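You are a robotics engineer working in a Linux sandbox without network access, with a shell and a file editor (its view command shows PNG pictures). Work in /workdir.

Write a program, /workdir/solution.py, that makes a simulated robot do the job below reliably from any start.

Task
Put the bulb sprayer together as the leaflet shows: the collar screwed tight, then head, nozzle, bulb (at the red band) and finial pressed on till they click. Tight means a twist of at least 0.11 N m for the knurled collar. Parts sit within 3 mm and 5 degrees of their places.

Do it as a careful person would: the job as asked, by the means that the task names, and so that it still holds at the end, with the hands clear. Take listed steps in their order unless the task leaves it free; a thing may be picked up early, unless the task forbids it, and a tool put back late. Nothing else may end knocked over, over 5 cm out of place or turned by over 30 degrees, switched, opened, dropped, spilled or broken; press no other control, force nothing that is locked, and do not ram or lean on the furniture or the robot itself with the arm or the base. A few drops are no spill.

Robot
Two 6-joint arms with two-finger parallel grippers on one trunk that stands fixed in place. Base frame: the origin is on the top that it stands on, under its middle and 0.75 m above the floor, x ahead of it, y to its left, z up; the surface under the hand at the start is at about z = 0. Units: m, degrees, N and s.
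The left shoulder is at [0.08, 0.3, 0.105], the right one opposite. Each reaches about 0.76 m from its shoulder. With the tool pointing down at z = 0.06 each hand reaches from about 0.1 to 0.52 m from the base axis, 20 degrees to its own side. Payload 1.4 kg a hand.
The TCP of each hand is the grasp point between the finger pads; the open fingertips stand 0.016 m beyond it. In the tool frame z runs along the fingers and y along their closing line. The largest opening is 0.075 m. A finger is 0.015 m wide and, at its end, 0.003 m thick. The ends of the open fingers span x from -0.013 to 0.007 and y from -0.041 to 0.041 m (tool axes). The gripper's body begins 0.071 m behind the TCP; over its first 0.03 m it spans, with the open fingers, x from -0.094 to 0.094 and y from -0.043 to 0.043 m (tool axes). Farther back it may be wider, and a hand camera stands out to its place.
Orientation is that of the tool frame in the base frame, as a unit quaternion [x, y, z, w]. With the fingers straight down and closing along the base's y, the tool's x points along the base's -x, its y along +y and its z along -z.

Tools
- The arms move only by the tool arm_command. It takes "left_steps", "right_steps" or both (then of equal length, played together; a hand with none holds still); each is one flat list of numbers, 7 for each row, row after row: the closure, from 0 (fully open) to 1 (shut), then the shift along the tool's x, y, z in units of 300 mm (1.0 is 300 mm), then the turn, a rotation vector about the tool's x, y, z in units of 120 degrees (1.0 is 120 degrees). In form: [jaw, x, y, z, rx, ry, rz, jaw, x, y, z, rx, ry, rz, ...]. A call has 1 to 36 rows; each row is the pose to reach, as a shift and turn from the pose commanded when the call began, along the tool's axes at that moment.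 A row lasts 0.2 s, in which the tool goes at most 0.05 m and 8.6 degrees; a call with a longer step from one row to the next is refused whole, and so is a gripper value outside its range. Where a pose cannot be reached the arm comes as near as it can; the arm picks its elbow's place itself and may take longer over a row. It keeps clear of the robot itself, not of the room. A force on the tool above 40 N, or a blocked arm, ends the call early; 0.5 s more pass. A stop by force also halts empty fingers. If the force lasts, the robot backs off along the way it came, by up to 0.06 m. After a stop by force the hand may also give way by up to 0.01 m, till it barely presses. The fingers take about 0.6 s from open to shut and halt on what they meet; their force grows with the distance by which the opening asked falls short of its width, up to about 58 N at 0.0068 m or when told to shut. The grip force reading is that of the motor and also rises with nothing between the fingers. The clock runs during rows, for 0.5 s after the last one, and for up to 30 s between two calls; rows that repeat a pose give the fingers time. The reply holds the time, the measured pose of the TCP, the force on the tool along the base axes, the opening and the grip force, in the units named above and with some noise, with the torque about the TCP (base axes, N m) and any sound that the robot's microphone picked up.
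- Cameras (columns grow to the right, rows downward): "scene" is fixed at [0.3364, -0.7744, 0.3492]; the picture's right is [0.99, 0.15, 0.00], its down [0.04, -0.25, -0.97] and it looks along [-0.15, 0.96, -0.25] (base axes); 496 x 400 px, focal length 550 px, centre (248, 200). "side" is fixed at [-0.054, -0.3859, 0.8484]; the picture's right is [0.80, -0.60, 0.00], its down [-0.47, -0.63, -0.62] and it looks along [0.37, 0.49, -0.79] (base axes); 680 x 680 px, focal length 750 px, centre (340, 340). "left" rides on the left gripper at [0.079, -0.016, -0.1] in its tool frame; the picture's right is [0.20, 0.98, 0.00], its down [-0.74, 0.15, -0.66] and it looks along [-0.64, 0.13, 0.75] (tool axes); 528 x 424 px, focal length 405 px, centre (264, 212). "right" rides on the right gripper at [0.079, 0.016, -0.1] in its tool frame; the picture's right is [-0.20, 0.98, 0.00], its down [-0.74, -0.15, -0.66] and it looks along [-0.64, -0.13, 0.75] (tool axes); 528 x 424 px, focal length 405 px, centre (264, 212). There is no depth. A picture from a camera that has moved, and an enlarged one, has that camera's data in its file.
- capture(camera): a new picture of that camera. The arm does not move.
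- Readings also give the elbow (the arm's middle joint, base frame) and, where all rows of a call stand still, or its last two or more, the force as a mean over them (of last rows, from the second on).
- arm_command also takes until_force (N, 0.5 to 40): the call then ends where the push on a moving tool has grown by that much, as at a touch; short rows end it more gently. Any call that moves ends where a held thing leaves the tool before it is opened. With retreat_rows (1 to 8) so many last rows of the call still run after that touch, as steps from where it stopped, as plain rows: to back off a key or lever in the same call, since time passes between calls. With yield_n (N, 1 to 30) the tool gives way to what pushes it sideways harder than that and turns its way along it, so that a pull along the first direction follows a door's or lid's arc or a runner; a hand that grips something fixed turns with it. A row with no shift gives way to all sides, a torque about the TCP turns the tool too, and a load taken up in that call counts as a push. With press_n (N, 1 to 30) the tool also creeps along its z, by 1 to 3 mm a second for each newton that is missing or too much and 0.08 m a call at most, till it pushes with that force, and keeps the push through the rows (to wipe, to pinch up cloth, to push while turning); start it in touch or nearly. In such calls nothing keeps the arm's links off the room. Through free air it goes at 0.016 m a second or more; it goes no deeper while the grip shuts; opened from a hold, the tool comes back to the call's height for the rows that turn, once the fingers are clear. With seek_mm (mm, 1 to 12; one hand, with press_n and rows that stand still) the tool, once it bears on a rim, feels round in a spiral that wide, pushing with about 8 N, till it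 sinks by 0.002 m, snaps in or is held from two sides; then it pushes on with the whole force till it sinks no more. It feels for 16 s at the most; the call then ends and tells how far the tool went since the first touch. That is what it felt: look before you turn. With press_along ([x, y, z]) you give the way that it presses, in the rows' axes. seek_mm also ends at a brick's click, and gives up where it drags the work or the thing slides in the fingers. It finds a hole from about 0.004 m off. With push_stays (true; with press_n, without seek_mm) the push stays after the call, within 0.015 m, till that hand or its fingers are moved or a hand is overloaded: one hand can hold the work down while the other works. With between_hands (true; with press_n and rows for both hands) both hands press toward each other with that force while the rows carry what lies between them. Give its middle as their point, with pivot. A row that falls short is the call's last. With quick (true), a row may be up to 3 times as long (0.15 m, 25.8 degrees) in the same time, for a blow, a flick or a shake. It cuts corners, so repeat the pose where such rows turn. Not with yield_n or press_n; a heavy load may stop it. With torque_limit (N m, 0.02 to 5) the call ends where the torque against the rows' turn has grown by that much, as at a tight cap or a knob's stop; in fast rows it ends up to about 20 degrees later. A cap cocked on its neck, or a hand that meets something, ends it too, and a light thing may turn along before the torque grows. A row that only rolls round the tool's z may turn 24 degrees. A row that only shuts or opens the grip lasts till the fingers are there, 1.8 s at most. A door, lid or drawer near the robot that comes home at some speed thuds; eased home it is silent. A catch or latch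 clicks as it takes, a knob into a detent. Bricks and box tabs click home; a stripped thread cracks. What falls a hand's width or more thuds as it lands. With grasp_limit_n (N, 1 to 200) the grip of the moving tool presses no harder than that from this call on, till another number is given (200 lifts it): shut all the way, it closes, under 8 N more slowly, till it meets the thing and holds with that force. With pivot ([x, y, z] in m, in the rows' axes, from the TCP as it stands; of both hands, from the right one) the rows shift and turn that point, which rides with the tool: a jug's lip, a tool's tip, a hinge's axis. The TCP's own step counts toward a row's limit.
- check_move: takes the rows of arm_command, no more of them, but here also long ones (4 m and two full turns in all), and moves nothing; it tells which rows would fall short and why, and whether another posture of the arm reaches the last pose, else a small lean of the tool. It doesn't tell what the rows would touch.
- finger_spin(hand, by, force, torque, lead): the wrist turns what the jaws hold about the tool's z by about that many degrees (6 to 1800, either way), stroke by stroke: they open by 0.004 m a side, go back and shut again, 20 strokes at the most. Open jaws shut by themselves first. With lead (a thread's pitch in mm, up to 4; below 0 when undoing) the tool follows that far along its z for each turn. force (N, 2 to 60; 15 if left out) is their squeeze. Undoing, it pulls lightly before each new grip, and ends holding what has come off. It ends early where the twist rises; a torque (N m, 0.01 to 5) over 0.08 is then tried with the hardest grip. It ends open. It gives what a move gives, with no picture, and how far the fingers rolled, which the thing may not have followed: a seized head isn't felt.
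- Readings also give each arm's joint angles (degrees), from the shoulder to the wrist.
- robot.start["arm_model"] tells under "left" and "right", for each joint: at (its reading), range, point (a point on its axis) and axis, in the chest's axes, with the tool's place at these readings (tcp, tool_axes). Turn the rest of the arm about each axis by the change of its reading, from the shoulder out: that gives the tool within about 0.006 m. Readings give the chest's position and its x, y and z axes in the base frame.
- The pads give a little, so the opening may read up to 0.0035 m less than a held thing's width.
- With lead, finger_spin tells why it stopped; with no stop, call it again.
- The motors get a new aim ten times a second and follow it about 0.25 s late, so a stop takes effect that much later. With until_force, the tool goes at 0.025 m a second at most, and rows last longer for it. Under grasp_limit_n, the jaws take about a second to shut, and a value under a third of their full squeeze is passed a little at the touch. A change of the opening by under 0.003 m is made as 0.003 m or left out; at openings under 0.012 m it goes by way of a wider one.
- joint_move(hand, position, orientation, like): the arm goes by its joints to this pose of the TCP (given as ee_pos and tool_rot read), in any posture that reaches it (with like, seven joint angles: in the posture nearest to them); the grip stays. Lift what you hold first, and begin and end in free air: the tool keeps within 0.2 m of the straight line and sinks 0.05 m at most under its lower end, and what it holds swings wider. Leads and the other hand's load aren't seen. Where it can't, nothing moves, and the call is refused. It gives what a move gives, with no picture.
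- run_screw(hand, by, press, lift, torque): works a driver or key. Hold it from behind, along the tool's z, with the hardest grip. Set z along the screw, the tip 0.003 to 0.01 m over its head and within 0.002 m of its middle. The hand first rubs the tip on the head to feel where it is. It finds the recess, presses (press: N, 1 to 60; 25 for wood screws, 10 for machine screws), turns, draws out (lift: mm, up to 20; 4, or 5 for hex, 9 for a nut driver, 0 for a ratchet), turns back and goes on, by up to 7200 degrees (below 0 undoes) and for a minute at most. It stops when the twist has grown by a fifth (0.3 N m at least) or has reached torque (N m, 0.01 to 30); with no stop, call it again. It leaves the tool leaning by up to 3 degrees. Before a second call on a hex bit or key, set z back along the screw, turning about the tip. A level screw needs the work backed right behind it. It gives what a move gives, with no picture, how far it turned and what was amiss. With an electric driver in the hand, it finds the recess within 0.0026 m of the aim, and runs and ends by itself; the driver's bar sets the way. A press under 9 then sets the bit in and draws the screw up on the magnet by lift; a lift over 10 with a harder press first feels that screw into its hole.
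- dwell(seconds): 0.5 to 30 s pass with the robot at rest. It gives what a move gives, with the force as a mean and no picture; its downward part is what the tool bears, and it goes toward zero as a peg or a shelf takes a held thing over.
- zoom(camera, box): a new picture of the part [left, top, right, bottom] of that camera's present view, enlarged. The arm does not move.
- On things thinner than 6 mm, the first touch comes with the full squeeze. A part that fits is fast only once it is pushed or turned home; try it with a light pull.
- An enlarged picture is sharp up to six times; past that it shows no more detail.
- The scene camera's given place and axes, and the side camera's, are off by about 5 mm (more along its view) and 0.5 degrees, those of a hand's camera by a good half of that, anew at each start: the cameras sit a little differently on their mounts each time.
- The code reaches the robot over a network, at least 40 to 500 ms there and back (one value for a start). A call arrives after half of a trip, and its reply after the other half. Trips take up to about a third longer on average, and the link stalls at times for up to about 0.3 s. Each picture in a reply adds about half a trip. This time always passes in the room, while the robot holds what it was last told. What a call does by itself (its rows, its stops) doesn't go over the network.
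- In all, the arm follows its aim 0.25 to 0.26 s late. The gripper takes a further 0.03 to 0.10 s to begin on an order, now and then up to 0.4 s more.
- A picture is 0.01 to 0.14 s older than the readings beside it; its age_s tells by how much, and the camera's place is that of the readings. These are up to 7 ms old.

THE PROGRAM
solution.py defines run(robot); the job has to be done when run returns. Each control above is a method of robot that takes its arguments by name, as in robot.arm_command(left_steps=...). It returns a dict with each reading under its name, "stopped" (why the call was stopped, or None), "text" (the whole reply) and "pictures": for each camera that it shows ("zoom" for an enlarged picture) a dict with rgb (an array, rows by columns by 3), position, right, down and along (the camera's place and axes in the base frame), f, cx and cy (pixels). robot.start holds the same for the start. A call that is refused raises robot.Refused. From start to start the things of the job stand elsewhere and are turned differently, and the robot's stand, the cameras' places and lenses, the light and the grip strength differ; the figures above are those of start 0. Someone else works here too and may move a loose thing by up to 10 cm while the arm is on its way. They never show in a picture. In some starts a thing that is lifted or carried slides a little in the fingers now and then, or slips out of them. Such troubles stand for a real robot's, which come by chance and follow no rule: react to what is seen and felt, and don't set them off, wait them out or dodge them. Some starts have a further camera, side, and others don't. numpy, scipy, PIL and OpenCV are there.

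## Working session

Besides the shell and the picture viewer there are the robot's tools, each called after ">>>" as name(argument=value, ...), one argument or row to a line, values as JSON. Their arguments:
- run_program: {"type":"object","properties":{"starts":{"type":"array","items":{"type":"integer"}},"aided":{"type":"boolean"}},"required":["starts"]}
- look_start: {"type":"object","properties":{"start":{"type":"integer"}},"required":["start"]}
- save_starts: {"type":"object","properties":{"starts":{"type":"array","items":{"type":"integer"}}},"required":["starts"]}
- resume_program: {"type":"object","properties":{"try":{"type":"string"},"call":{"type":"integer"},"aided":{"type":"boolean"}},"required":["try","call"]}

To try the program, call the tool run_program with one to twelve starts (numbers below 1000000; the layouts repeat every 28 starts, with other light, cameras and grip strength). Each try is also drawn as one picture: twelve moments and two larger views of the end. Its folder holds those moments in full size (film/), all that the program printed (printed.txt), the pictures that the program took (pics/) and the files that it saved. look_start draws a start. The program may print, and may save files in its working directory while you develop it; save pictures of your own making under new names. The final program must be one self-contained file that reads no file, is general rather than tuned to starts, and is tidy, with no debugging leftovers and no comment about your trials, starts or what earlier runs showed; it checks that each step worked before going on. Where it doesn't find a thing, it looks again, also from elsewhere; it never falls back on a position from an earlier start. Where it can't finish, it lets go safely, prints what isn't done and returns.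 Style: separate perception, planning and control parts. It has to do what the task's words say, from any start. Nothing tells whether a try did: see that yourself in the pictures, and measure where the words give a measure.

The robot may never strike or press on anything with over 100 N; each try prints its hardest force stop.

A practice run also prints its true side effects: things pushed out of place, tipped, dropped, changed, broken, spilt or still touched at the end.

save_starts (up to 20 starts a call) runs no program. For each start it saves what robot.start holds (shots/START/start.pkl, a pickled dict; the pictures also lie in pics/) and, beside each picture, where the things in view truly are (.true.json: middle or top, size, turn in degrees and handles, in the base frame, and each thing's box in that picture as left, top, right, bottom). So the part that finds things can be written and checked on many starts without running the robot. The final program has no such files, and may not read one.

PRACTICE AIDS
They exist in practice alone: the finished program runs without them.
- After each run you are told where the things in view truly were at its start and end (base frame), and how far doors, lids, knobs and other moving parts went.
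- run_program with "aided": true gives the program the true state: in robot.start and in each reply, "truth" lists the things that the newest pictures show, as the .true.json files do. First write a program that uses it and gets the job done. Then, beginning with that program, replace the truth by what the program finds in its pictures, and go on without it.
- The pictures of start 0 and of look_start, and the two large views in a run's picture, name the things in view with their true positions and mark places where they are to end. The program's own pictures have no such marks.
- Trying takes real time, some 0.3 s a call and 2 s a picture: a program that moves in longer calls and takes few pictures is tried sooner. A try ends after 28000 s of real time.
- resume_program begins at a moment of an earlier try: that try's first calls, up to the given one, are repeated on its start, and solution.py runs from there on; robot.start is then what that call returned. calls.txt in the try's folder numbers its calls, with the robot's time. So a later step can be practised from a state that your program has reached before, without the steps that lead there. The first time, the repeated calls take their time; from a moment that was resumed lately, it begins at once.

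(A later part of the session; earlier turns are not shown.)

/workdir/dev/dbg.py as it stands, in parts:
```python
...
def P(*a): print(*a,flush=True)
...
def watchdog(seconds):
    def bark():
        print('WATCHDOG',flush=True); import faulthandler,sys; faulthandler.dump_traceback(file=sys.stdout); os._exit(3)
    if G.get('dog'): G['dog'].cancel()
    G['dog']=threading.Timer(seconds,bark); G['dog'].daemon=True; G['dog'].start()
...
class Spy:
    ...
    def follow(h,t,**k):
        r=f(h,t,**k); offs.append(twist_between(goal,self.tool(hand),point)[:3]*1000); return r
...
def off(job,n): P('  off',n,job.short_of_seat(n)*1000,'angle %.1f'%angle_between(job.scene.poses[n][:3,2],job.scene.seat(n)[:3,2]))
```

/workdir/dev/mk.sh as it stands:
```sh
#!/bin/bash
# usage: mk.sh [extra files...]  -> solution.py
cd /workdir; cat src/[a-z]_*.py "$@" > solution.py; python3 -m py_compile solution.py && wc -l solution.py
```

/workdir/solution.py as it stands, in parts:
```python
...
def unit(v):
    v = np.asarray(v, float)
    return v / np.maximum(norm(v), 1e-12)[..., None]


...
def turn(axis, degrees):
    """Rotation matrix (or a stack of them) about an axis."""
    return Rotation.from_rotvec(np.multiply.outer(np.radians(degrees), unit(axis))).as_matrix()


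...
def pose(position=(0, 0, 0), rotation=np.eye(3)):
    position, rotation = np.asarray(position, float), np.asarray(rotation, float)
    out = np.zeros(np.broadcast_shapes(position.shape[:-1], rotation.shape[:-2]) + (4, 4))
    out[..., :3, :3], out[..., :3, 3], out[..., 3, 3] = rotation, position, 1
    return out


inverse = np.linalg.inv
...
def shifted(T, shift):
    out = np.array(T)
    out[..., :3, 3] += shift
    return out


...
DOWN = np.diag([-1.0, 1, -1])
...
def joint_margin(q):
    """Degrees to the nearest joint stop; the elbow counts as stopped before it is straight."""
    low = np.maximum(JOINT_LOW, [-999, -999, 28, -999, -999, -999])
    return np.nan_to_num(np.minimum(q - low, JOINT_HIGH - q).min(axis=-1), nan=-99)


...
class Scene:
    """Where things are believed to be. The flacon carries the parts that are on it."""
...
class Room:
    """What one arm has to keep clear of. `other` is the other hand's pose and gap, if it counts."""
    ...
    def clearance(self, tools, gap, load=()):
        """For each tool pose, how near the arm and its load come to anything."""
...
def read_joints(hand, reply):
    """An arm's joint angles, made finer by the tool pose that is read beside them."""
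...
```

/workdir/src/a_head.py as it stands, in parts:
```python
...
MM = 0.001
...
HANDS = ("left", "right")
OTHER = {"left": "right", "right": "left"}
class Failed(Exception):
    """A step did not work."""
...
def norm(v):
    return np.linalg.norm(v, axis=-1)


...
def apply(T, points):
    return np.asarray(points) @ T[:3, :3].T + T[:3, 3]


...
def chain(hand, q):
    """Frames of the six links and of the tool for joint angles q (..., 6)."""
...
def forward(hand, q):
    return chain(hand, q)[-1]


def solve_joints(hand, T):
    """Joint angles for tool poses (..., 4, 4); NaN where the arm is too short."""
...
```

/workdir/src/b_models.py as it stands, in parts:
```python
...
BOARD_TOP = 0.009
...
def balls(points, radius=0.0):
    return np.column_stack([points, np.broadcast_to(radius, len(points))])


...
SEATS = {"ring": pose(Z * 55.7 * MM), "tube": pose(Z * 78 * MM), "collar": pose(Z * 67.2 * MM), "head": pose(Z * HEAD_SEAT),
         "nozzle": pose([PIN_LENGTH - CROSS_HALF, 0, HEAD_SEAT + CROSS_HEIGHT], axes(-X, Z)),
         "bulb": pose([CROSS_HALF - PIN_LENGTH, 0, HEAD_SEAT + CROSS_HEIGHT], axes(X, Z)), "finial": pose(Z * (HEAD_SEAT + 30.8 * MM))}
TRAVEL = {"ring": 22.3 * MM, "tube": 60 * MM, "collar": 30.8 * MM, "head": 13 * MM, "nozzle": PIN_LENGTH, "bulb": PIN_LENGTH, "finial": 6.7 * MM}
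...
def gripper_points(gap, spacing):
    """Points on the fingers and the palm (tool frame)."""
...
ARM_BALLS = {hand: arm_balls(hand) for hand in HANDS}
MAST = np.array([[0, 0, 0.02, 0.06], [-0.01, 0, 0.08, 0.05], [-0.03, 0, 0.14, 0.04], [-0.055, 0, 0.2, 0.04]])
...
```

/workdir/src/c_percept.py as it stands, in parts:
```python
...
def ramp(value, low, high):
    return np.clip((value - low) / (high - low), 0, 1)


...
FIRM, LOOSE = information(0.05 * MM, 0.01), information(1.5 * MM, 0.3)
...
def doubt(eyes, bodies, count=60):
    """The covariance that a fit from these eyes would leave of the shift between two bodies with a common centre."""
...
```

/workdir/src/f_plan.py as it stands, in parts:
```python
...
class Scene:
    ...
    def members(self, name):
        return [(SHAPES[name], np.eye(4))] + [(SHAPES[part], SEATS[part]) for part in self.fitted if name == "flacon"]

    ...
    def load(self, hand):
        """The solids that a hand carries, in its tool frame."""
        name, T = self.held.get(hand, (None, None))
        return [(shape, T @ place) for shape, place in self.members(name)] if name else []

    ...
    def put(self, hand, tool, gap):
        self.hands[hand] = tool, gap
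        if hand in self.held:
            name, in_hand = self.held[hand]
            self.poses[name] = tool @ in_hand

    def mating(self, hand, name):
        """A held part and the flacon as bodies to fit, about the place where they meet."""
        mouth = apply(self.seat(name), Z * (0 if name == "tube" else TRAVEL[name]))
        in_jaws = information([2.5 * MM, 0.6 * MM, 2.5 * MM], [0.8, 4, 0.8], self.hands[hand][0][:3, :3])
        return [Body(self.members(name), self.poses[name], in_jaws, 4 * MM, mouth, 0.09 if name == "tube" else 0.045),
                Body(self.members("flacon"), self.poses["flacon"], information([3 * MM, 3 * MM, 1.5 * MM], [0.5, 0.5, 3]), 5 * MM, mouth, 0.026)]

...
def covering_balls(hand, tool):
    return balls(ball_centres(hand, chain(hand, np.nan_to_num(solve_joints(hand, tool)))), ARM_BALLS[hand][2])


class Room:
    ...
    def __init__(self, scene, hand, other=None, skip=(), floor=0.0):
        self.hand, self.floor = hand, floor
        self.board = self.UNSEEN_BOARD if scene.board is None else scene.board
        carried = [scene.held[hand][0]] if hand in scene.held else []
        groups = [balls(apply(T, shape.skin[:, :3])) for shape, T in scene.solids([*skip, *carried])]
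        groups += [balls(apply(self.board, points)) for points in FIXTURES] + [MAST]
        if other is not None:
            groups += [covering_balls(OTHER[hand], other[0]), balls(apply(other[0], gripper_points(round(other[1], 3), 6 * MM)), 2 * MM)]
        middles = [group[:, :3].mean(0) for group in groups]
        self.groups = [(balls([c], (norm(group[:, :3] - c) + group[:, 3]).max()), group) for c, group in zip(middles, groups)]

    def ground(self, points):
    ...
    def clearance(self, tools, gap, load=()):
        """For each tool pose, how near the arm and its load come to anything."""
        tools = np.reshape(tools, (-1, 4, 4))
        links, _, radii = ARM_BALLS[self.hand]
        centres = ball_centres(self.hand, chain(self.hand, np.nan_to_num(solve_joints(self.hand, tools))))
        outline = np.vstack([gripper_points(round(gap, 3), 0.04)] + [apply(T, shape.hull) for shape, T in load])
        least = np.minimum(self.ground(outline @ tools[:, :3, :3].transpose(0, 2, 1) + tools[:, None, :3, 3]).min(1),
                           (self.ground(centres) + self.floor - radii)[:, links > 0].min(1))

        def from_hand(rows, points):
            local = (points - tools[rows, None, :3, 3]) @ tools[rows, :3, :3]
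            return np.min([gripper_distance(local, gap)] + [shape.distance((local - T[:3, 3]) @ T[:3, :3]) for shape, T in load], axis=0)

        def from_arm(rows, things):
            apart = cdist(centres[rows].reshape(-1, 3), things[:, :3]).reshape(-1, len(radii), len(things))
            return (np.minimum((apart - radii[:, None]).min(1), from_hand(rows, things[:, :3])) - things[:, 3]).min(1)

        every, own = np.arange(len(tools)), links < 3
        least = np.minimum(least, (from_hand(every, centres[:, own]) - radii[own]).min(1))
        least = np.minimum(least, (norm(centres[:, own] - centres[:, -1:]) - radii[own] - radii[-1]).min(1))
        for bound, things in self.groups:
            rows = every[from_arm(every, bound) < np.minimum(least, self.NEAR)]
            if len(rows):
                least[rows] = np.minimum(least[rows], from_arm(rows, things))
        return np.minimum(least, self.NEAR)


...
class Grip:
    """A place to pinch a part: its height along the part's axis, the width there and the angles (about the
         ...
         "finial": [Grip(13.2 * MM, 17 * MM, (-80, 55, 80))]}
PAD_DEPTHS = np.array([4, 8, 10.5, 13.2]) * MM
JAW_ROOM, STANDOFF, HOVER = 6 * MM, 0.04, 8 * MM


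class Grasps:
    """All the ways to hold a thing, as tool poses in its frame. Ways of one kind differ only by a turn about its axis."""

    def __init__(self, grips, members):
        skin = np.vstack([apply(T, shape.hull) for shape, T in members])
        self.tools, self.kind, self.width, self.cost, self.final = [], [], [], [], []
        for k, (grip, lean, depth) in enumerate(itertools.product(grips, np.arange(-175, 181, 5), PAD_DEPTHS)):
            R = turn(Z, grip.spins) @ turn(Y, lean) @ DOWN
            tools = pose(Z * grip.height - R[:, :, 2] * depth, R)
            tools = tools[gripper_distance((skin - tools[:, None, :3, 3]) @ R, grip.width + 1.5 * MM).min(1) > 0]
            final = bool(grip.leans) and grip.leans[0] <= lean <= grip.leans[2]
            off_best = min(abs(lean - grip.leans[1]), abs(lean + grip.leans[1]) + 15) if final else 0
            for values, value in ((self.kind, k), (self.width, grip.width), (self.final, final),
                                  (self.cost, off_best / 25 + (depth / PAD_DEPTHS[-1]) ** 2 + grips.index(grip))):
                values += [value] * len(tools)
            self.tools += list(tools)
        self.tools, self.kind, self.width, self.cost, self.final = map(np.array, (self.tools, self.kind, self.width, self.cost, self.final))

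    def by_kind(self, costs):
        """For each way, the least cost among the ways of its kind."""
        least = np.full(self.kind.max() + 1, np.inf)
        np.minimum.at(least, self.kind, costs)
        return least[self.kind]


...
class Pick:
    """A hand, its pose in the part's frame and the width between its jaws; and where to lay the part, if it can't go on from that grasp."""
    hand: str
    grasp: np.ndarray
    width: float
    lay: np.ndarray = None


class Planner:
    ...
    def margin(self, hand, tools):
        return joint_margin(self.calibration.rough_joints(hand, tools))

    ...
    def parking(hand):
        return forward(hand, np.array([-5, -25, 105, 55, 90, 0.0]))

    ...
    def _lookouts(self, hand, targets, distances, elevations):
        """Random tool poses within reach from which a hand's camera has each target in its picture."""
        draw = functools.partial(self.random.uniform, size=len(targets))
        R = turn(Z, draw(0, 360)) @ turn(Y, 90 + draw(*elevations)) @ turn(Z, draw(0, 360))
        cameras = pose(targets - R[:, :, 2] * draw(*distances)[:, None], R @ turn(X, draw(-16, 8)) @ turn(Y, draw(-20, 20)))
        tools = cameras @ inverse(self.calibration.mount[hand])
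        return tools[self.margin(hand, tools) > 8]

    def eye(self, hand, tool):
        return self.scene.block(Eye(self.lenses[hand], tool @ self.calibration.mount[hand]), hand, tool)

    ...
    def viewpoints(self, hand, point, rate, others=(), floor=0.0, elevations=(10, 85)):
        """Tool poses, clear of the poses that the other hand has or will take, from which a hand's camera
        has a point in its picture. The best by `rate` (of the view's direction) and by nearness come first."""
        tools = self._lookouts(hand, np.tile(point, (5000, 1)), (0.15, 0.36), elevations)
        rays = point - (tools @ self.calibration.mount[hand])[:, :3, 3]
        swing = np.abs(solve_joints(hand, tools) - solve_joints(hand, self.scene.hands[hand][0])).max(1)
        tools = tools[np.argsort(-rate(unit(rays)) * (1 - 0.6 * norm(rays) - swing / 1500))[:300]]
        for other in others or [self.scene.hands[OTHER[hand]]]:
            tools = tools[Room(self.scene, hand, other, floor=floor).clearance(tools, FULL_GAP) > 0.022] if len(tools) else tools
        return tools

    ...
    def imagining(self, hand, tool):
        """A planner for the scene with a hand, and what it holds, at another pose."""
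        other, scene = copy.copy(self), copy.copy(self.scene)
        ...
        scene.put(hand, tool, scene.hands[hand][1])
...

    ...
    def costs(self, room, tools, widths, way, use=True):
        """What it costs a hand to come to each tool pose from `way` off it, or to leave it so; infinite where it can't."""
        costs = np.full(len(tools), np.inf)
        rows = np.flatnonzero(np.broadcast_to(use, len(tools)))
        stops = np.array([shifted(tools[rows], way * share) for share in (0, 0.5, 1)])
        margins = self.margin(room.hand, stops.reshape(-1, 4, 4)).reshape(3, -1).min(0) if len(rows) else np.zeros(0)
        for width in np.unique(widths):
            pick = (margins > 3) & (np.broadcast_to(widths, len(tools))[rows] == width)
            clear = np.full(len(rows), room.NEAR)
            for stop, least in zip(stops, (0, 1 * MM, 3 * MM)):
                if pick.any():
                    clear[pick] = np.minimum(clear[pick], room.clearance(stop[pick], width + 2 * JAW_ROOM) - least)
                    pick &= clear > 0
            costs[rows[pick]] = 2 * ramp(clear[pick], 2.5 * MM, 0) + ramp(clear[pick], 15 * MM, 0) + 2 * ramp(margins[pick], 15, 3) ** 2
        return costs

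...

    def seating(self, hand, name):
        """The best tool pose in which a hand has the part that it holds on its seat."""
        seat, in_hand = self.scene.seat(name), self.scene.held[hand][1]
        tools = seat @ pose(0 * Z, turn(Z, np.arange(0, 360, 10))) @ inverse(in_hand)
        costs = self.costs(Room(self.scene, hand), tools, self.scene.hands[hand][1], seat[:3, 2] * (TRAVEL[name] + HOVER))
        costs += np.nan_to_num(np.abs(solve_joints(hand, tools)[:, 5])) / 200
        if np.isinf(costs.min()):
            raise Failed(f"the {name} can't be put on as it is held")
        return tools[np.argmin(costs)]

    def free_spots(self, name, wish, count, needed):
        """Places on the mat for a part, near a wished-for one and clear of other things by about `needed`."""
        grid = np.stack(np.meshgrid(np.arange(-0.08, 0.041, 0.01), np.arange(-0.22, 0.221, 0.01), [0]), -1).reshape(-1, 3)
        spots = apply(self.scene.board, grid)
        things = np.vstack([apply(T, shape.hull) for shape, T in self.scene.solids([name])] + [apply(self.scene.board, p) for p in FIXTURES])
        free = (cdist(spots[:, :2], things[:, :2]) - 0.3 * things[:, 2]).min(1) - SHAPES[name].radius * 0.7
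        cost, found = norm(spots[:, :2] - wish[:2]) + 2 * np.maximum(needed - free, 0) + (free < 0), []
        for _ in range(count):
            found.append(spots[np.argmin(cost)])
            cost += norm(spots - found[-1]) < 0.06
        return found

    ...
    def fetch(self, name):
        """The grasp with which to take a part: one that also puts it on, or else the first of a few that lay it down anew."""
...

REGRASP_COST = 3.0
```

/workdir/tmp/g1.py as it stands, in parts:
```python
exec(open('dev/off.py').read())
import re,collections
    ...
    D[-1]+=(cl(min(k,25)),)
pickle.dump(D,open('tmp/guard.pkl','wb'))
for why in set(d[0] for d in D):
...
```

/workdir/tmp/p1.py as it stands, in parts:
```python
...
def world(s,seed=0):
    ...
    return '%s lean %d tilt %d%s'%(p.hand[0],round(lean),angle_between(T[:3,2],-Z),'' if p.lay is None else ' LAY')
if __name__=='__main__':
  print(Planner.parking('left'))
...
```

```bash
cd /workdir && cat > tmp/g2.py <<'E'
exec(open('dev/off.py').read())
def pts(h,T,gap):
    return np.vstack([covering_balls(h,T),balls(apply(T,gripper_points(round(gap,3),12*MM)))])
def near(A,B,gap):
    a,b=pts('left',A,gap),pts('right',B,gap); d=cdist(a[:,:3],b[:,:3])-a[:,3:]-b[:,3]; n=23
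    e=np.full((24,24),9.); np.minimum.at(e,(np.minimum(np.arange(len(a)),n)[:,None].repeat(len(b),1),np.minimum(np.arange(len(b)),n)[None].repeat(len(a),0)),d)
    return [(int(k//24),int(k%24),round(e.flat[k]*1000)) for k in np.argsort(e.ravel())[:6]]
R=forward('right',[86.8,17.7,76.6,77.9,114.7,86.9])
print(near(forward('left',[49.3,13.2,94.4,71.7,90.4,87.9-6]),R,0.04))
print(near(forward('left',[49.4,11,97.7,70.1,89.8,98.5]),R,0.04))
D=pickle.load(open('tmp/guard.pkl','rb'))
for why,l,k,gap,c in D:
    if 'body' in why:
        for h in HANDS:
            a=pts(h,l[h][min(k,25)],gap); d=cdist(a[:,:3],MAST[:,:3])-a[:,3:]-MAST[:,3]; i,j=np.unravel_index(d.argmin(),d.shape)
            if d.min()<0.06: print('body',h,k,round(d.min()*1000),min(i,23),j,a[i].round(3))
ok=[]
for why,l,k,gap,c in D:
    if why=='ok':
        for h in HANDS:
            a=pts(h,l[h][25],gap)[:17]; ok.append((cdist(a[:,:3],MAST[:,:3])-a[:,3:]-MAST[:,3]).min()*1000)
print(np.sort(ok)[:15].round())
# fit capsules: wrist->flange segment etc.
def segs(h,T):
    F=chain(h,solve_joints(h,T)); return np.array([F[1][:3,3],F[2][:3,3],F[3][:3,3],F[4][:3,3],apply(F[6],[-0.044,0,-0.1]),apply(F[6],[0,0,-0.07]),F[6][:3,3]])
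def sd(A,B):
    a,b=segs('left',A),segs('right',B); s=np.linspace(0,1,9)[:,None,None]
    a,b=(x[:-1]*(1-s)+x[1:]*s for x in (a,b))
    return norm(a[:,:,None,None]-b[None,None]).min((0,2))*1000
pos=[sd(l['left'][k],l['right'][k]) for why,l,k,gap,c in D if 'other' in why]
neg=np.array([sd(l['left'][j],l['right'][j]) for why,l,k,gap,c in D for j in range(0,k-1,2)])
m=neg.min(0); m=np.minimum(m,m.T); print(m.round())
print(np.sort([(p-m).min() for p in pos]).round())
print((sd(forward('left',[49.3,13.2,94.4,71.7,90.4,87.9-6]),R)).round())
E
timeout 100 python3 tmp/g2.py
```

```text
[(20, 23, 35), (7, 14, 36), (21, 23, 38), (19, 23, 39), (22, 23, 42), (8, 15, 45)]
[(7, 14, 41), (8, 15, 45), (8, 14, 45), (9, 15, 46), (9, 14, 46), (19, 23, 47)]
body left 1 -11 14 2 [0.018 0.042 0.159 0.038]
body right 8 -17 23 2 [-0.023 -0.006  0.161  0.   ]
body left 20 -18 23 2 [-0.015  0.015  0.135  0.   ]
body left 10 9 23 2 [0.008 0.018 0.166 0.   ]
body left 1 12 23 3 [-0.02   0.039  0.205  0.   ]
body right 15 -12 14 3 [-0.016 -0.047  0.224  0.038]
body right 20 -10 22 3 [-0.004 -0.016  0.198  0.023]
body left 24 -19 23 3 [-0.044  0.006  0.217  0.   ]
[ 8. 30. 31. 35. 36. 37. 37. 38. 44. 45. 48. 50. 55. 55. 59.]
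[[334. 108. 108. 129. 178. 210.]
 [108.   6.   4.  34.  70.  93.]
 [108.   4.   1.   2.   6.  35.]
 [129.  34.   2.   3.   2.   8.]
 [178.  70.   6.   2.   2.   2.]
 [210.  93.  35.   8.   2.   3.]]
[  4.   7.   8.  10.  12.  14.  17.  18.  23.  25.  26.  30.  35.  38.  40.  45.  51.  53.  57.  60.  63.  64.  66.  67.  67.  73.  76.  77.  78.  79.  79.  79.  80.
  84.  85.  89.  92.  92.  98.  99. 101. 104. 112. 112. 118. 132. 134. 149.]
[[442. 197. 187. 187. 188. 192.]
 [326. 156. 145. 142. 146. 190.]
 [326. 204. 197. 170. 170. 201.]
 [337. 235. 204. 170. 170. 177.]
 [321. 272. 223. 166. 166. 142.]
 [321. 272. 223. 166. 166. 142.]]
```

```bash
cd /workdir && cat > dev/x6.py <<'E'
def rand_rot(rng,n): return turn(Z,rng.uniform(0,360,n))@turn(Y,rng.uniform(0,80,n))@turn(Z,rng.uniform(0,360,n))@DOWN
def still(rng):
    T=pose(np.array([0.25,-0.03,0.16])+rng.normal(size=(300,3))*0.01,rand_rot(rng,300)); T=T[joint_margin(solve_joints('right',T))>10]
    sc=Scene(); T=T[Room(sc,'right',floor=0.11).clearance(T,0.02)>0.01]; return T[0]
def probe(rng,B):
    n=150; R=rand_rot(rng,n); c=B[:3,3]+rng.normal(size=(n,3))*0.025; d=unit(unit(rng.normal(size=(n,3)))*0.6+Y-R[:,:,2]*0.7)
    T=pose(c,R); line=np.array([shifted(T,d*s) for s in np.linspace(0.16,-0.02,31)])
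    good=np.flatnonzero((joint_margin(solve_joints('left',line[::6].reshape(-1,4,4)))>4).reshape(6,-1).all(0))
    return line[:,good[0]] if len(good) else None
def run(robot):
    watchdog(130); t0=time.time(); rng=np.random.default_rng(int(robot.start['pictures']['left']['f']*100)); log=[]
    q0=read_joints('left',robot.start); start=forward('left',q0)
    for m in range(8):
        if time.time()-t0>70: break
        B=still(rng)
        try:
            robot.joint_move(hand='right',position=B[:3,3].tolist(),orientation=Rotation.from_matrix(B[:3,:3]).as_quat().tolist())
            r=robot.arm_command(right_steps=[0.8,0,0,0,0,0,0])
        except robot.Refused as e: P('refused',str(e)[:100]); continue
        for k in range(20):
            line=probe(rng,B)
            if line is None: continue
            S=inverse(start)@np.vstack([forward('left',np.linspace(q0,solve_joints('left',line[0]),5)[1:-1]),line])
            try: r=robot.check_move(left_steps=np.column_stack([np.full(len(S),0.8),S[:,:3,3]/0.3,np.degrees(Rotation.from_matrix(S[:,:3,:3]).as_rotvec())/120]).ravel().tolist())
            except robot.Refused as e: continue
            log.append((B,line,r['text']))
    pickle.dump(log,open('guard.pkl','wb')); P(len(log),time.time()-t0)
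E
dev/mk.sh dev/dbg.py dev/x6.py; timeout 60 python3 -c "
exec(open('solution.py').read()); t=time.time(); rng=np.random.default_rng(0)
for k in range(30): B=still(rng); probe(rng,B).shape
print(time.time()-t)"
```

```text
1679 solution.py
0.09292268753051758
```

>>> run_program(
  starts=[9,12,13,14],
  aided=true,
)

```text
start 9: the program ran to its end; ended at 41 s after 154 calls; force stops 0; side effects: none; picture: runs/023_start9/film.png
truly, at the start (base frame, m): cut glass flacon middle [0.258, -0.027, 0.048], turned -38.0 degrees; fluted neck ring middle [0.313, 0.264, 0.014], turned -101.0 degrees; dip tube middle [0.308, 0.22, 0.052], turned -90.0 degrees; knurled collar middle [0.34, 0.147, 0.017], turned -18.0 degrees; spray head middle [0.2, -0.138, 0.017], turned -112.0 degrees; spray nozzle middle [0.218, -0.211, 0.023], turned 167.0 degrees; netted bulb middle [0.328, -0.184, 0.029], turned 92.0 degrees; enamel finial middle [0.261, 0.182, 0.017], turned -80.0 degrees; sprayer leaflet middle [0.533, 0.013, 0.133], turned -87.0 degrees; sprayer kit board middle [0.263, 0.0, 0.036], turned -90.0 degrees
truly, at the end (base frame, m): cut glass flacon middle [0.258, -0.027, 0.048], turned -38.0 degrees; fluted neck ring middle [0.313, 0.264, 0.014], turned -101.0 degrees; dip tube middle [0.308, 0.22, 0.052], turned -90.0 degrees; knurled collar middle [0.34, 0.147, 0.017], turned -18.0 degrees; spray head middle [0.2, -0.138, 0.017], turned -112.0 degrees; spray nozzle middle [0.218, -0.211, 0.023], turned 167.0 degrees; netted bulb middle [0.328, -0.184, 0.029], turned 92.0 degrees; enamel finial middle [0.261, 0.182, 0.017], turned -80.0 degrees; sprayer kit board middle [0.263, 0.0, 0.036], turned -90.0 degrees; sprayer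 leaflet middle [0.533, 0.013, 0.133], turned -87.0 degrees
140 76.29652619361877

start 12: the program ran to its end; ended at 54 s after 110 calls; force stops 0; side effects: none; picture: runs/023_start12/film.png
truly, at the start (base frame, m): cut glass flacon middle [0.209, 0.093, 0.048], turned 51.0 degrees; fluted neck ring middle [0.217, -0.102, 0.014], turned 107.0 degrees; dip tube middle [0.31, 0.227, 0.052], turned -90.0 degrees; knurled collar middle [0.321, 0.137, 0.017], turned -90.0 degrees; spray head middle [0.158, -0.11, 0.017], turned 128.0 degrees; spray nozzle middle [0.223, -0.204, 0.023], turned 167.0 degrees; netted bulb middle [0.333, -0.176, 0.029], turned 92.0 degrees; enamel finial middle [0.262, 0.166, 0.017], turned 162.0 degrees; sprayer leaflet middle [0.509, 0.038, 0.133], turned -88.0 degrees; sprayer kit board middle [0.267, 0.007, 0.036], turned -90.0 degrees
truly, at the end (base frame, m): cut glass flacon middle [0.209, 0.093, 0.048], turned 51.0 degrees; fluted neck ring middle [0.217, -0.102, 0.014], turned 107.0 degrees; dip tube middle [0.31, 0.227, 0.052], turned -90.0 degrees; knurled collar middle [0.321, 0.137, 0.017], turned -90.0 degrees; spray head middle [0.158, -0.11, 0.017], turned 128.0 degrees; spray nozzle middle [0.223, -0.204, 0.023], turned 167.0 degrees; netted bulb middle [0.333, -0.176, 0.029], turned 92.0 degrees; enamel finial middle [0.262, 0.166, 0.017], turned 162.0 degrees; sprayer kit board middle [0.267, 0.007, 0.036], turned -90.0 degrees; sprayer leaflet middle [0.509, 0.038, 0.133], turned -88.0 degrees
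100 75.05468535423279

start 13: the program ran to its end; ended at 51 s after 132 calls; force stops 0; side effects: none; picture: runs/023_start13/film.png
truly, at the start (base frame, m): cut glass flacon middle [0.31, -0.021, 0.048], turned -70.0 degrees; fluted neck ring middle [0.174, 0.209, 0.014], turned -117.0 degrees; dip tube middle [0.308, 0.22, 0.052], turned -90.0 degrees; knurled collar middle [0.344, 0.162, 0.017], turned 51.0 degrees; spray head middle [0.128, -0.151, 0.008], turned 126.0 degrees; spray nozzle middle [0.218, -0.211, 0.023], turned 166.0 degrees; netted bulb middle [0.328, -0.184, 0.029], turned 92.0 degrees; enamel finial middle [0.177, 0.271, 0.017], turned 89.0 degrees; sprayer leaflet middle [0.534, -0.044, 0.133], turned -93.0 degrees; sprayer kit board middle [0.263, 0.0, 0.036], turned -90.0 degrees
truly, at the end (base frame, m): cut glass flacon middle [0.31, -0.021, 0.048], turned -70.0 degrees; fluted neck ring middle [0.174, 0.209, 0.014], turned -117.0 degrees; dip tube middle [0.308, 0.22, 0.052], turned -90.0 degrees; knurled collar middle [0.344, 0.162, 0.017], turned 51.0 degrees; spray head middle [0.128, -0.151, 0.008], turned 126.0 degrees; spray nozzle middle [0.218, -0.211, 0.023], turned 166.0 degrees; netted bulb middle [0.328, -0.184, 0.029], turned 92.0 degrees; enamel finial middle [0.177, 0.271, 0.017], turned 89.0 degrees; sprayer kit board middle [0.263, 0.0, 0.036], turned -90.0 degrees; sprayer leaflet middle [0.534, -0.044, 0.133], turned -93.0 degrees
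120 75.74225807189941

start 14: the program ran to its end; ended at 26 s after 176 calls; force stops 0; side effects: none; picture: runs/023_start14/film.png
truly, at the start (base frame, m): cut glass flacon middle [0.196, 0.022, 0.048], turned 13.0 degrees; fluted neck ring middle [0.254, 0.103, 0.014], turned -36.0 degrees; dip tube middle [0.308, 0.22, 0.052], turned -90.0 degrees; knurled collar middle [0.362, 0.151, 0.017], turned 37.0 degrees; spray head middle [0.278, -0.113, 0.017], turned 54.0 degrees; spray nozzle middle [0.218, -0.211, 0.023], turned 167.0 degrees; netted bulb middle [0.328, -0.184, 0.029], turned 92.0 degrees; enamel finial middle [0.229, 0.26, 0.017], turned 166.0 degrees; sprayer leaflet middle [0.512, 0.035, 0.133], turned -94.0 degrees; sprayer kit board middle [0.263, 0.0, 0.036], turned -90.0 degrees
truly, at the end (base frame, m): cut glass flacon middle [0.196, 0.022, 0.048], turned 13.0 degrees; fluted neck ring middle [0.254, 0.103, 0.014], turned -36.0 degrees; dip tube middle [0.308, 0.22, 0.052], turned -90.0 degrees; knurled collar middle [0.362, 0.151, 0.017], turned 37.0 degrees; spray head middle [0.278, -0.113, 0.017], turned 54.0 degrees; spray nozzle middle [0.218, -0.211, 0.023], turned 167.0 degrees; netted bulb middle [0.328, -0.184, 0.029], turned 92.0 degrees; enamel finial middle [0.229, 0.26, 0.017], turned 166.0 degrees; sprayer kit board middle [0.263, 0.0, 0.036], turned -90.0 degrees; sprayer leaflet middle [0.512, 0.035, 0.133], turned -94.0 degrees
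160 83.8740611076355
```

```bash
cd /workdir && cat > tmp/g3.py <<'E'
exec(open('dev/off.py').read())
import re,collections
L=sum([pickle.load(open(f,'rb')) for f in glob.glob('runs/023_*/guard.pkl')],[])
def pts(h,T,gap=0.015):
    return np.vstack([covering_balls(h,T),balls(apply(T,gripper_points(round(gap,3),12*MM)))])
D=[];by=collections.defaultdict(list)
G0=gripper_points(0.015,12*MM)
def nm(i): return str(i) if i<23 else ('palm' if G0[i-23][2]<-0.05 else 'fing')
for B,l,t in L:
    m=re.findall(r'hand would fall short: rows? (\d+)[^(]*\(row \d+: ([^;]*);',t)
    k,why=(int(m[0][0])-4,m[0][1]) if m else (31,'ok')
    if k<1 or not(why=='ok' or 'meet' in why): continue
    a,b=pts('left',l[min(k,30)]),pts('right',B); d=cdist(a[:,:3],b[:,:3])-a[:,3:]-b[:,3]; i,j=np.unravel_index(d.argmin(),d.shape)
    D.append((why,B,l,k)); by[(why[-9:],)+tuple(sorted([nm(i),nm(j)]))].append(round(d.min()*1000))
pickle.dump(D,open('tmp/guard.pkl','wb')); print(len(L),len(D))
for k in sorted(by): print(k,sorted(by[k]) if len(by[k])<12 else (len(by[k]),np.percentile(by[k],[0,10,50,90,100])))
E
timeout 100 python3 tmp/g3.py
```

```text
520 444
('ok', '14', '22') [-7, -7, -7]
('ok', '14', 'palm') [5, 5, 5, 5]
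('ok', '16', '22') [-20, -20, -20, -20, -14, -14]
('ok', '16', 'palm') [-29, -29, -29, -29, -5]
('ok', '17', '22') (12, array([-43., -43., -42., -27., -27.]))
('ok', '17', 'fing') (27, array([-30., -30., -17.,  -5.,  -2.]))
('ok', '17', 'palm') (33, array([-27., -26., -13.,  -1.,  -1.]))
('ok', '19', 'fing') [-10, -10, -10, -10]
('ok', '22', 'fing') (12, array([-18., -18., -14.,  -6.,  -6.]))
('ok', '22', 'palm') (37, array([-20., -20., -12.,  -3.,  11.]))
('ok', 'fing', 'fing') (69, array([ 1.,  1.,  2.,  8., 15.]))
('ok', 'fing', 'palm') [1, 1, 1, 1, 3, 3, 5, 5, 5, 5]
('ok', 'palm', 'palm') (12, array([1., 1., 4., 6., 6.]))
('other arm', '13', '14') [-5, -5, -5, -5]
('other arm', '14', '14') (19, array([-10., -10.,  -6.,   9.,   9.]))
('other arm', '14', '22') [-15, -15]
('other arm', '14', 'fing') [-1, -1, -1, -1]
('other arm', '14', 'palm') (32, array([-17. , -12. ,  -5. ,  18.6,  19. ]))
('other arm', '16', '22') [-36, -36, -36, -36, -25, -25, -25, -19, -14, -14]
('other arm', '16', 'palm') [-33, -31, -31, -31, -31, -28, -28, -28, -28]
('other arm', '17', '21') [-49, -49, -49]
('other arm', '17', '22') [-29, -27, -22, -22, -22, -22]
('other arm', '17', 'fing') (21, array([-31., -31., -27., -12., -12.]))
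('other arm', '17', 'palm') (75, array([-33. , -32.6, -23. ,  -5. ,   1. ]))
('other arm', '21', 'fing') [-4, -4]
('other arm', '22', 'fing') [-13, -13, -13, -1, -1, -1]
('other arm', '22', 'palm') [-16, -12, -12, -12, -1, -1, -1]
('other arm', 'fing', 'fing') [1, 1, 1, 1, 1, 1]
('other arm', 'fing', 'palm') [5, 5, 5, 5]
```

```bash
cd /workdir && python3 - <<'E'
s=open('src/f_plan.py').read()
# guard margins
s=s.replace('''        if other is not None:
            groups += [covering_balls(OTHER[hand], other[0]), balls(apply(other[0], gripper_points(round(other[1], 3), 6 * MM)), 2 * MM)]
        middles = [group[:, :3].mean(0) for group in groups]
        self.groups = [(balls([c], (norm(group[:, :3] - c) + group[:, 3]).max()), group) for c, group in zip(middles, groups)]
''','''        self.groups = [(self._bound(group), group, 0) for group in groups]
        if other is not None:
            arm = covering_balls(OTHER[hand], other[0]) + np.outer(ARM_MARGINS, [0, 0, 0, 1])
            gripper = balls(apply(other[0], gripper_points(round(other[1], 3), 6 * MM)), 1 * MM)
            self.groups += [(self._bound(group), group, ARM_MARGINS) for group in (arm, gripper)]

    @staticmethod
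    def _bound(group):
        middle = group[:, :3].mean(0)
        return balls([middle], (norm(group[:, :3] - middle) + group[:, 3]).max())
''')
s=s.replace('''        def from_arm(rows, things):''','''        def from_arm(rows, things, extra):''')
s=s.replace('(apart - radii[:, None]).min(1)','(apart - (radii + extra)[:, None]).min(1)')
s=s.replace('''        for bound, things in self.groups:
            rows = every[from_arm(every, bound) < np.minimum(least, self.NEAR)]
            if len(rows):
                least[rows] = np.minimum(least[rows], from_arm(rows, things))''','''        for bound, things, extra in self.groups:
            rows = every[from_arm(every, bound, extra) < np.minimum(least, self.NEAR)]
            if len(rows):
                least[rows] = np.minimum(least[rows], from_arm(rows, things, extra))''')
s=s.replace("stops = np.array([shifted(tools[rows], way * share) for share in (0, 0.5, 1)])","stops = np.array([shifted(tools, way * share)[rows] for share in (0, 0.5, 1)])")
s=s.replace('''    lay: np.ndarray = None
''','''    lay: np.ndarray = None
    from_above: bool = True
''')
s=s.replace('''PAD_DEPTHS =''','''# Where the other hand holds the sprayer against a sideways push: in line with it, on the head's far side.
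BRACES = {"nozzle": (SEATS["bulb"], Grip(3.5 * MM, 15 * MM)), "bulb": (SEATS["nozzle"], Grip(17 * MM, 13 * MM))}
PAD_DEPTHS =''')
a=s.index('    def seating(self'); b=s.index('    def free_spots')
s=s[:a]+'''    def seatings(self, hand, name):
        """The tool poses in which a hand can have the part that it holds on its seat, and their costs."""
        seat, in_hand = self.scene.seat(name), self.scene.held[hand][1]
        tools = seat @ pose(0 * Z, turn(Z, np.arange(0, 360, 10))) @ inverse(in_hand)
        costs = self.costs(Room(self.scene, hand), tools, self.scene.hands[hand][1], seat[:3, 2] * (TRAVEL[name] + HOVER))
        costs += np.nan_to_num(np.abs(solve_joints(hand, tools)[:, 5])) / 200
        if name == "head":
            costs += 0.8 * (turn_to_front(tools @ in_hand) ** 2 > FRONT_TOLERANCE ** 2)
        if np.isinf(costs.min()):
            raise Failed(f"the {name} can't be put on as it is held")
        order = np.argsort(costs)[:np.isfinite(costs).sum()]
        return tools[order], costs[order]

    def bracing(self, hand, name):
        """A seating for a part that goes in from the side, and a grasp for the other hand that takes the push and sees the seat."""
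        other, (frame, grip), scene = OTHER[hand], BRACES[name], self.scene
        if ("brace", name) not in self._grasps:
            self._grasps["brace", name] = Grasps([grip], [(shape, inverse(frame) @ T) for shape, T in scene.members("flacon")[-2:]])
        grasps, way = self._grasps["brace", name], scene.seat(name)[:3, 2]
        tools = scene.poses["flacon"] @ frame @ grasps.tools
        alone = self.costs(Room(scene, other, skip=[name]), tools, grasps.width, -tools[:, :3, 2] * STANDOFF, tools[:, 2, 2] < -0.2) + grasps.cost
        rows, gap, pairs = np.argsort(alone)[:min(np.isfinite(alone).sum(), 500)], scene.hands[hand][1] + 2 * JAW_ROOM, []
        for seated, cost in zip(*self.seatings(hand, name)):
            clear = np.min([Room(Scene(), other, (shifted(seated, way * short), gap)).clearance(tools[rows], grip.width)
                            for short in (-3 * MM, TRAVEL[name] + HOVER)], axis=0) if len(rows) else np.zeros(0)
            total = cost + alone[rows] + 4 * ramp(clear, 15 * MM, 0) + 2 * (np.abs(tools[rows, :3, 2] @ way)) ** 2
            pairs += [(total[k], seated, rows[k]) for k in np.argsort(total)[:30:4] if clear[k] > 3 * MM]
        best = (np.inf, None, None)
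        for total, seated, k in sorted(pairs, key=lambda pair: pair[0])[:30]:
            ahead = self.imagining(hand, shifted(seated, way * (TRAVEL[name] + 2 * MM)))
            ahead.scene.put(other, tools[k], grip.width)
            eyes = [ahead.eye(h, ahead.scene.hands[h][0]) for h in (hand, other)]
            eyes[0].slack = FIRM
            D = doubt(eyes, ahead.scene.mating(hand, name))
            best = min(best, (total + np.sqrt(np.trace(D) - 0.8 * way @ D @ way) / (0.1 * MM), seated, k), key=lambda option: option[0])
        if best[1] is None:
            raise Failed(f"no way to hold the sprayer against the {name}")
        self.last_cost = best[0]
        return best[1], Pick(other, frame @ grasps.tools[best[2]], grip.width, from_above=False)

    def stroke(self, hand, height, width, yaws):
        """The longest run of upright tool poses about the flacon's axis, through some of these yaws, that a hand can follow."""
        T = self.scene.poses["flacon"]
        tools = pose(apply(T, Z * height), turn(Z, yaws) @ DOWN)
        fine = (self.margin(hand, tools) > 6) & (Room(self.scene, hand, skip=["flacon"]).clearance(tools, width + 2 * JAW_ROOM) > 5 * MM)
        fine[1:] &= np.abs(np.diff(solve_joints(hand, tools)[:, 5])) < 30
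        runs = [list(run) for good, run in itertools.groupby(range(len(tools)), lambda k: fine[k]) if good]
        return tools[max(runs, key=len, default=[])]

'''+s[b:]
s=s.replace('''class Grasps:''','''def turn_to_front(T):
    """The turn that brings a head's red end round to face the robot, where both hands can work on it."""
    return (FRONT - np.degrees(np.arctan2(T[..., 1, 0], T[..., 0, 0])) + 180) % 360 - 180


class Grasps:''')
s=s.replace("JAW_ROOM, STANDOFF, HOVER = 6 * MM, 0.04, 8 * MM","JAW_ROOM, STANDOFF, HOVER = 6 * MM, 0.04, 8 * MM\nFRONT, FRONT_TOLERANCE, REGRASP_COST = 180.0, 15.0, 3.0")
s=s.replace("\n\nREGRASP_COST = 3.0\n","")
s=s.replace("        tools = self._lookouts(hand, np.tile(point, (5000, 1)), (0.15, 0.36), elevations)\n","        tools = self._lookouts(hand, np.tile(point, (6000, 1)), (0.15, 0.36), elevations)\n        tools = tools[solve_joints(hand, tools)[:, 0] < 68]\n")
open('src/f_plan.py','w').write(s)
s=open('src/b_models.py').read()
s=s.replace('''MAST = ''','''# What the robot's own guard keeps free round each of those balls, against the other arm.
ARM_MARGINS = np.select([ARM_BALLS["left"][0] == 3, ARM_BALLS["left"][0] < 3], [20 * MM, 14 * MM])
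MAST = ''')
open('src/b_models.py','w').write(s)
E
cat > tmp/p2.py <<'E'
exec(open('tmp/p1.py').read().split("if __name__")[0])
def lean(g): return round(np.degrees(np.arctan2(np.hypot(*g[:2,2])*np.sign(g[2,0]),-g[2,2])))
for yaw in map(int,sys.argv[1:]):
    sc,pl=world(9); sc.poses['flacon']=pose([0.24,0.02,BOARD_TOP],turn(Z,yaw))
    for n in ['ring','tube','collar','head']: del sc.poses[n]; sc.fitted.append(n)
    out=[]
    for n in ['nozzle','bulb']:
        t=time.time()
        try:
            p=pl.fetch(n); sc.held[p.hand]=(n,inverse(p.grasp)); sc.put(p.hand,pl.parking(p.hand),p.width)
            S,b=pl.bracing(p.hand,n); H=sc.poses['flacon']@b.grasp
            out.append('%s %s%s lean %d z%s | hold z%s x%s cost %.1f %.0fs'%(n,p.hand[0],'' if p.lay is None else 'LAY',lean(p.grasp),S[:3,2].round(1),H[:3,2].round(1),H[:3,0].round(1),pl.last_cost,time.time()-t))
        except Failed as e: out.append(str(e))
        sc.held={}; sc.poses.pop(n); sc.fitted.append(n)
    print(yaw,*out,sep='\n   ',flush=True)
E
(timeout 100 python3 tmp/p2.py 180 150 210 120 > tmp/o1 2>&1 &  timeout 100 python3 tmp/p2.py 0 30 -30 240 > tmp/o2 2>&1; wait); cat tmp/o1 tmp/o2
```

```text
180
   nozzle r lean -90 z[-0.   0.9 -0.3] | hold z[ 0.3  0.  -0.9] x[ 0.9 -0.   0.3] cost 3.8 4s
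   bulb r lean 90 z[ 0.   0.9 -0.3] | hold z[ 0.2 -1.  -0.3] x[-1.  -0.2 -0. ] cost 4.1 4s
150
   nozzle r lean -90 z[ 0.5  0.9 -0.2] | hold z[ 0.1 -0.3 -0.9] x[-0.9  0.4 -0.2] cost 5.7 4s
   bulb r lean 90 z[ 0.5  0.8 -0.3] | hold z[-0.2 -0.9 -0.2] x[-1.   0.3 -0.1] cost 4.2 3s
210
   nozzle r lean -90 z[-0.4  0.7 -0.6] | hold z[ 0.1 -0.3 -1. ] x[ 0.9  0.5 -0.1] cost 3.3 3s
   bulb r lean 90 z[-0.5  0.8 -0.3] | hold z[ 0.4 -0.8 -0.5] x[-0.9 -0.5  0. ] cost 3.9 4s
120
   nozzle r lean -85 z[ 0.8  0.5 -0.3] | hold z[-0.2 -0.6 -0.8] x[-0.6  0.7 -0.4] cost 6.4 4s
   bulb r lean 95 z[ 0.8  0.6 -0.2] | hold z[-0.5 -0.8 -0.5] x[-0.8  0.6 -0.2] cost 6.5 2s
0
   nozzle r lean -90 z[ 0.   0.9 -0.3] | hold z[ 0.1 -0.3 -1. ] x[-1.  -0.  -0.1] cost 3.8 3s
   bulb r lean 90 z[-0.   1.  -0.2] | hold z[ 0.2 -0.3 -1. ] x[1.  0.  0.2] cost 5.4 2s
30
   nozzle r lean -70 z[-0.2  1.  -0.2] | hold z[ 0.2 -0.2 -1. ] x[-0.9 -0.5 -0.1] cost 5.6 2s
   bulb r lean 115 z[-0.1  1.  -0.2] | hold z[ 0.3 -0.8 -0.5] x[ 0.9  0.4 -0.1] cost 9.2 3s
-30
   nozzle r lean -90 z[ 0.4  0.7 -0.5] | hold z[-0.1 -0.3 -1. ] x[-0.9  0.5 -0.1] cost 3.7 3s
   bulb r lean 90 z[ 0.5  0.8 -0.3] | hold z[-0.  -0.7 -0.7] x[-0.9  0.3 -0.2] cost 6.2 4s
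240
   nozzle r lean -100 z[-0.3  0.4 -0.9] | hold z[ 0.7 -0.2 -0.7] x[0.4 0.9 0.1] cost 5.0 3s
   bulb r lean 85 z[-0.4  0.3 -0.9] | hold z[ 0.7 -0.5 -0.5] x[-0.6 -0.8  0. ] cost 5.1 5s
```

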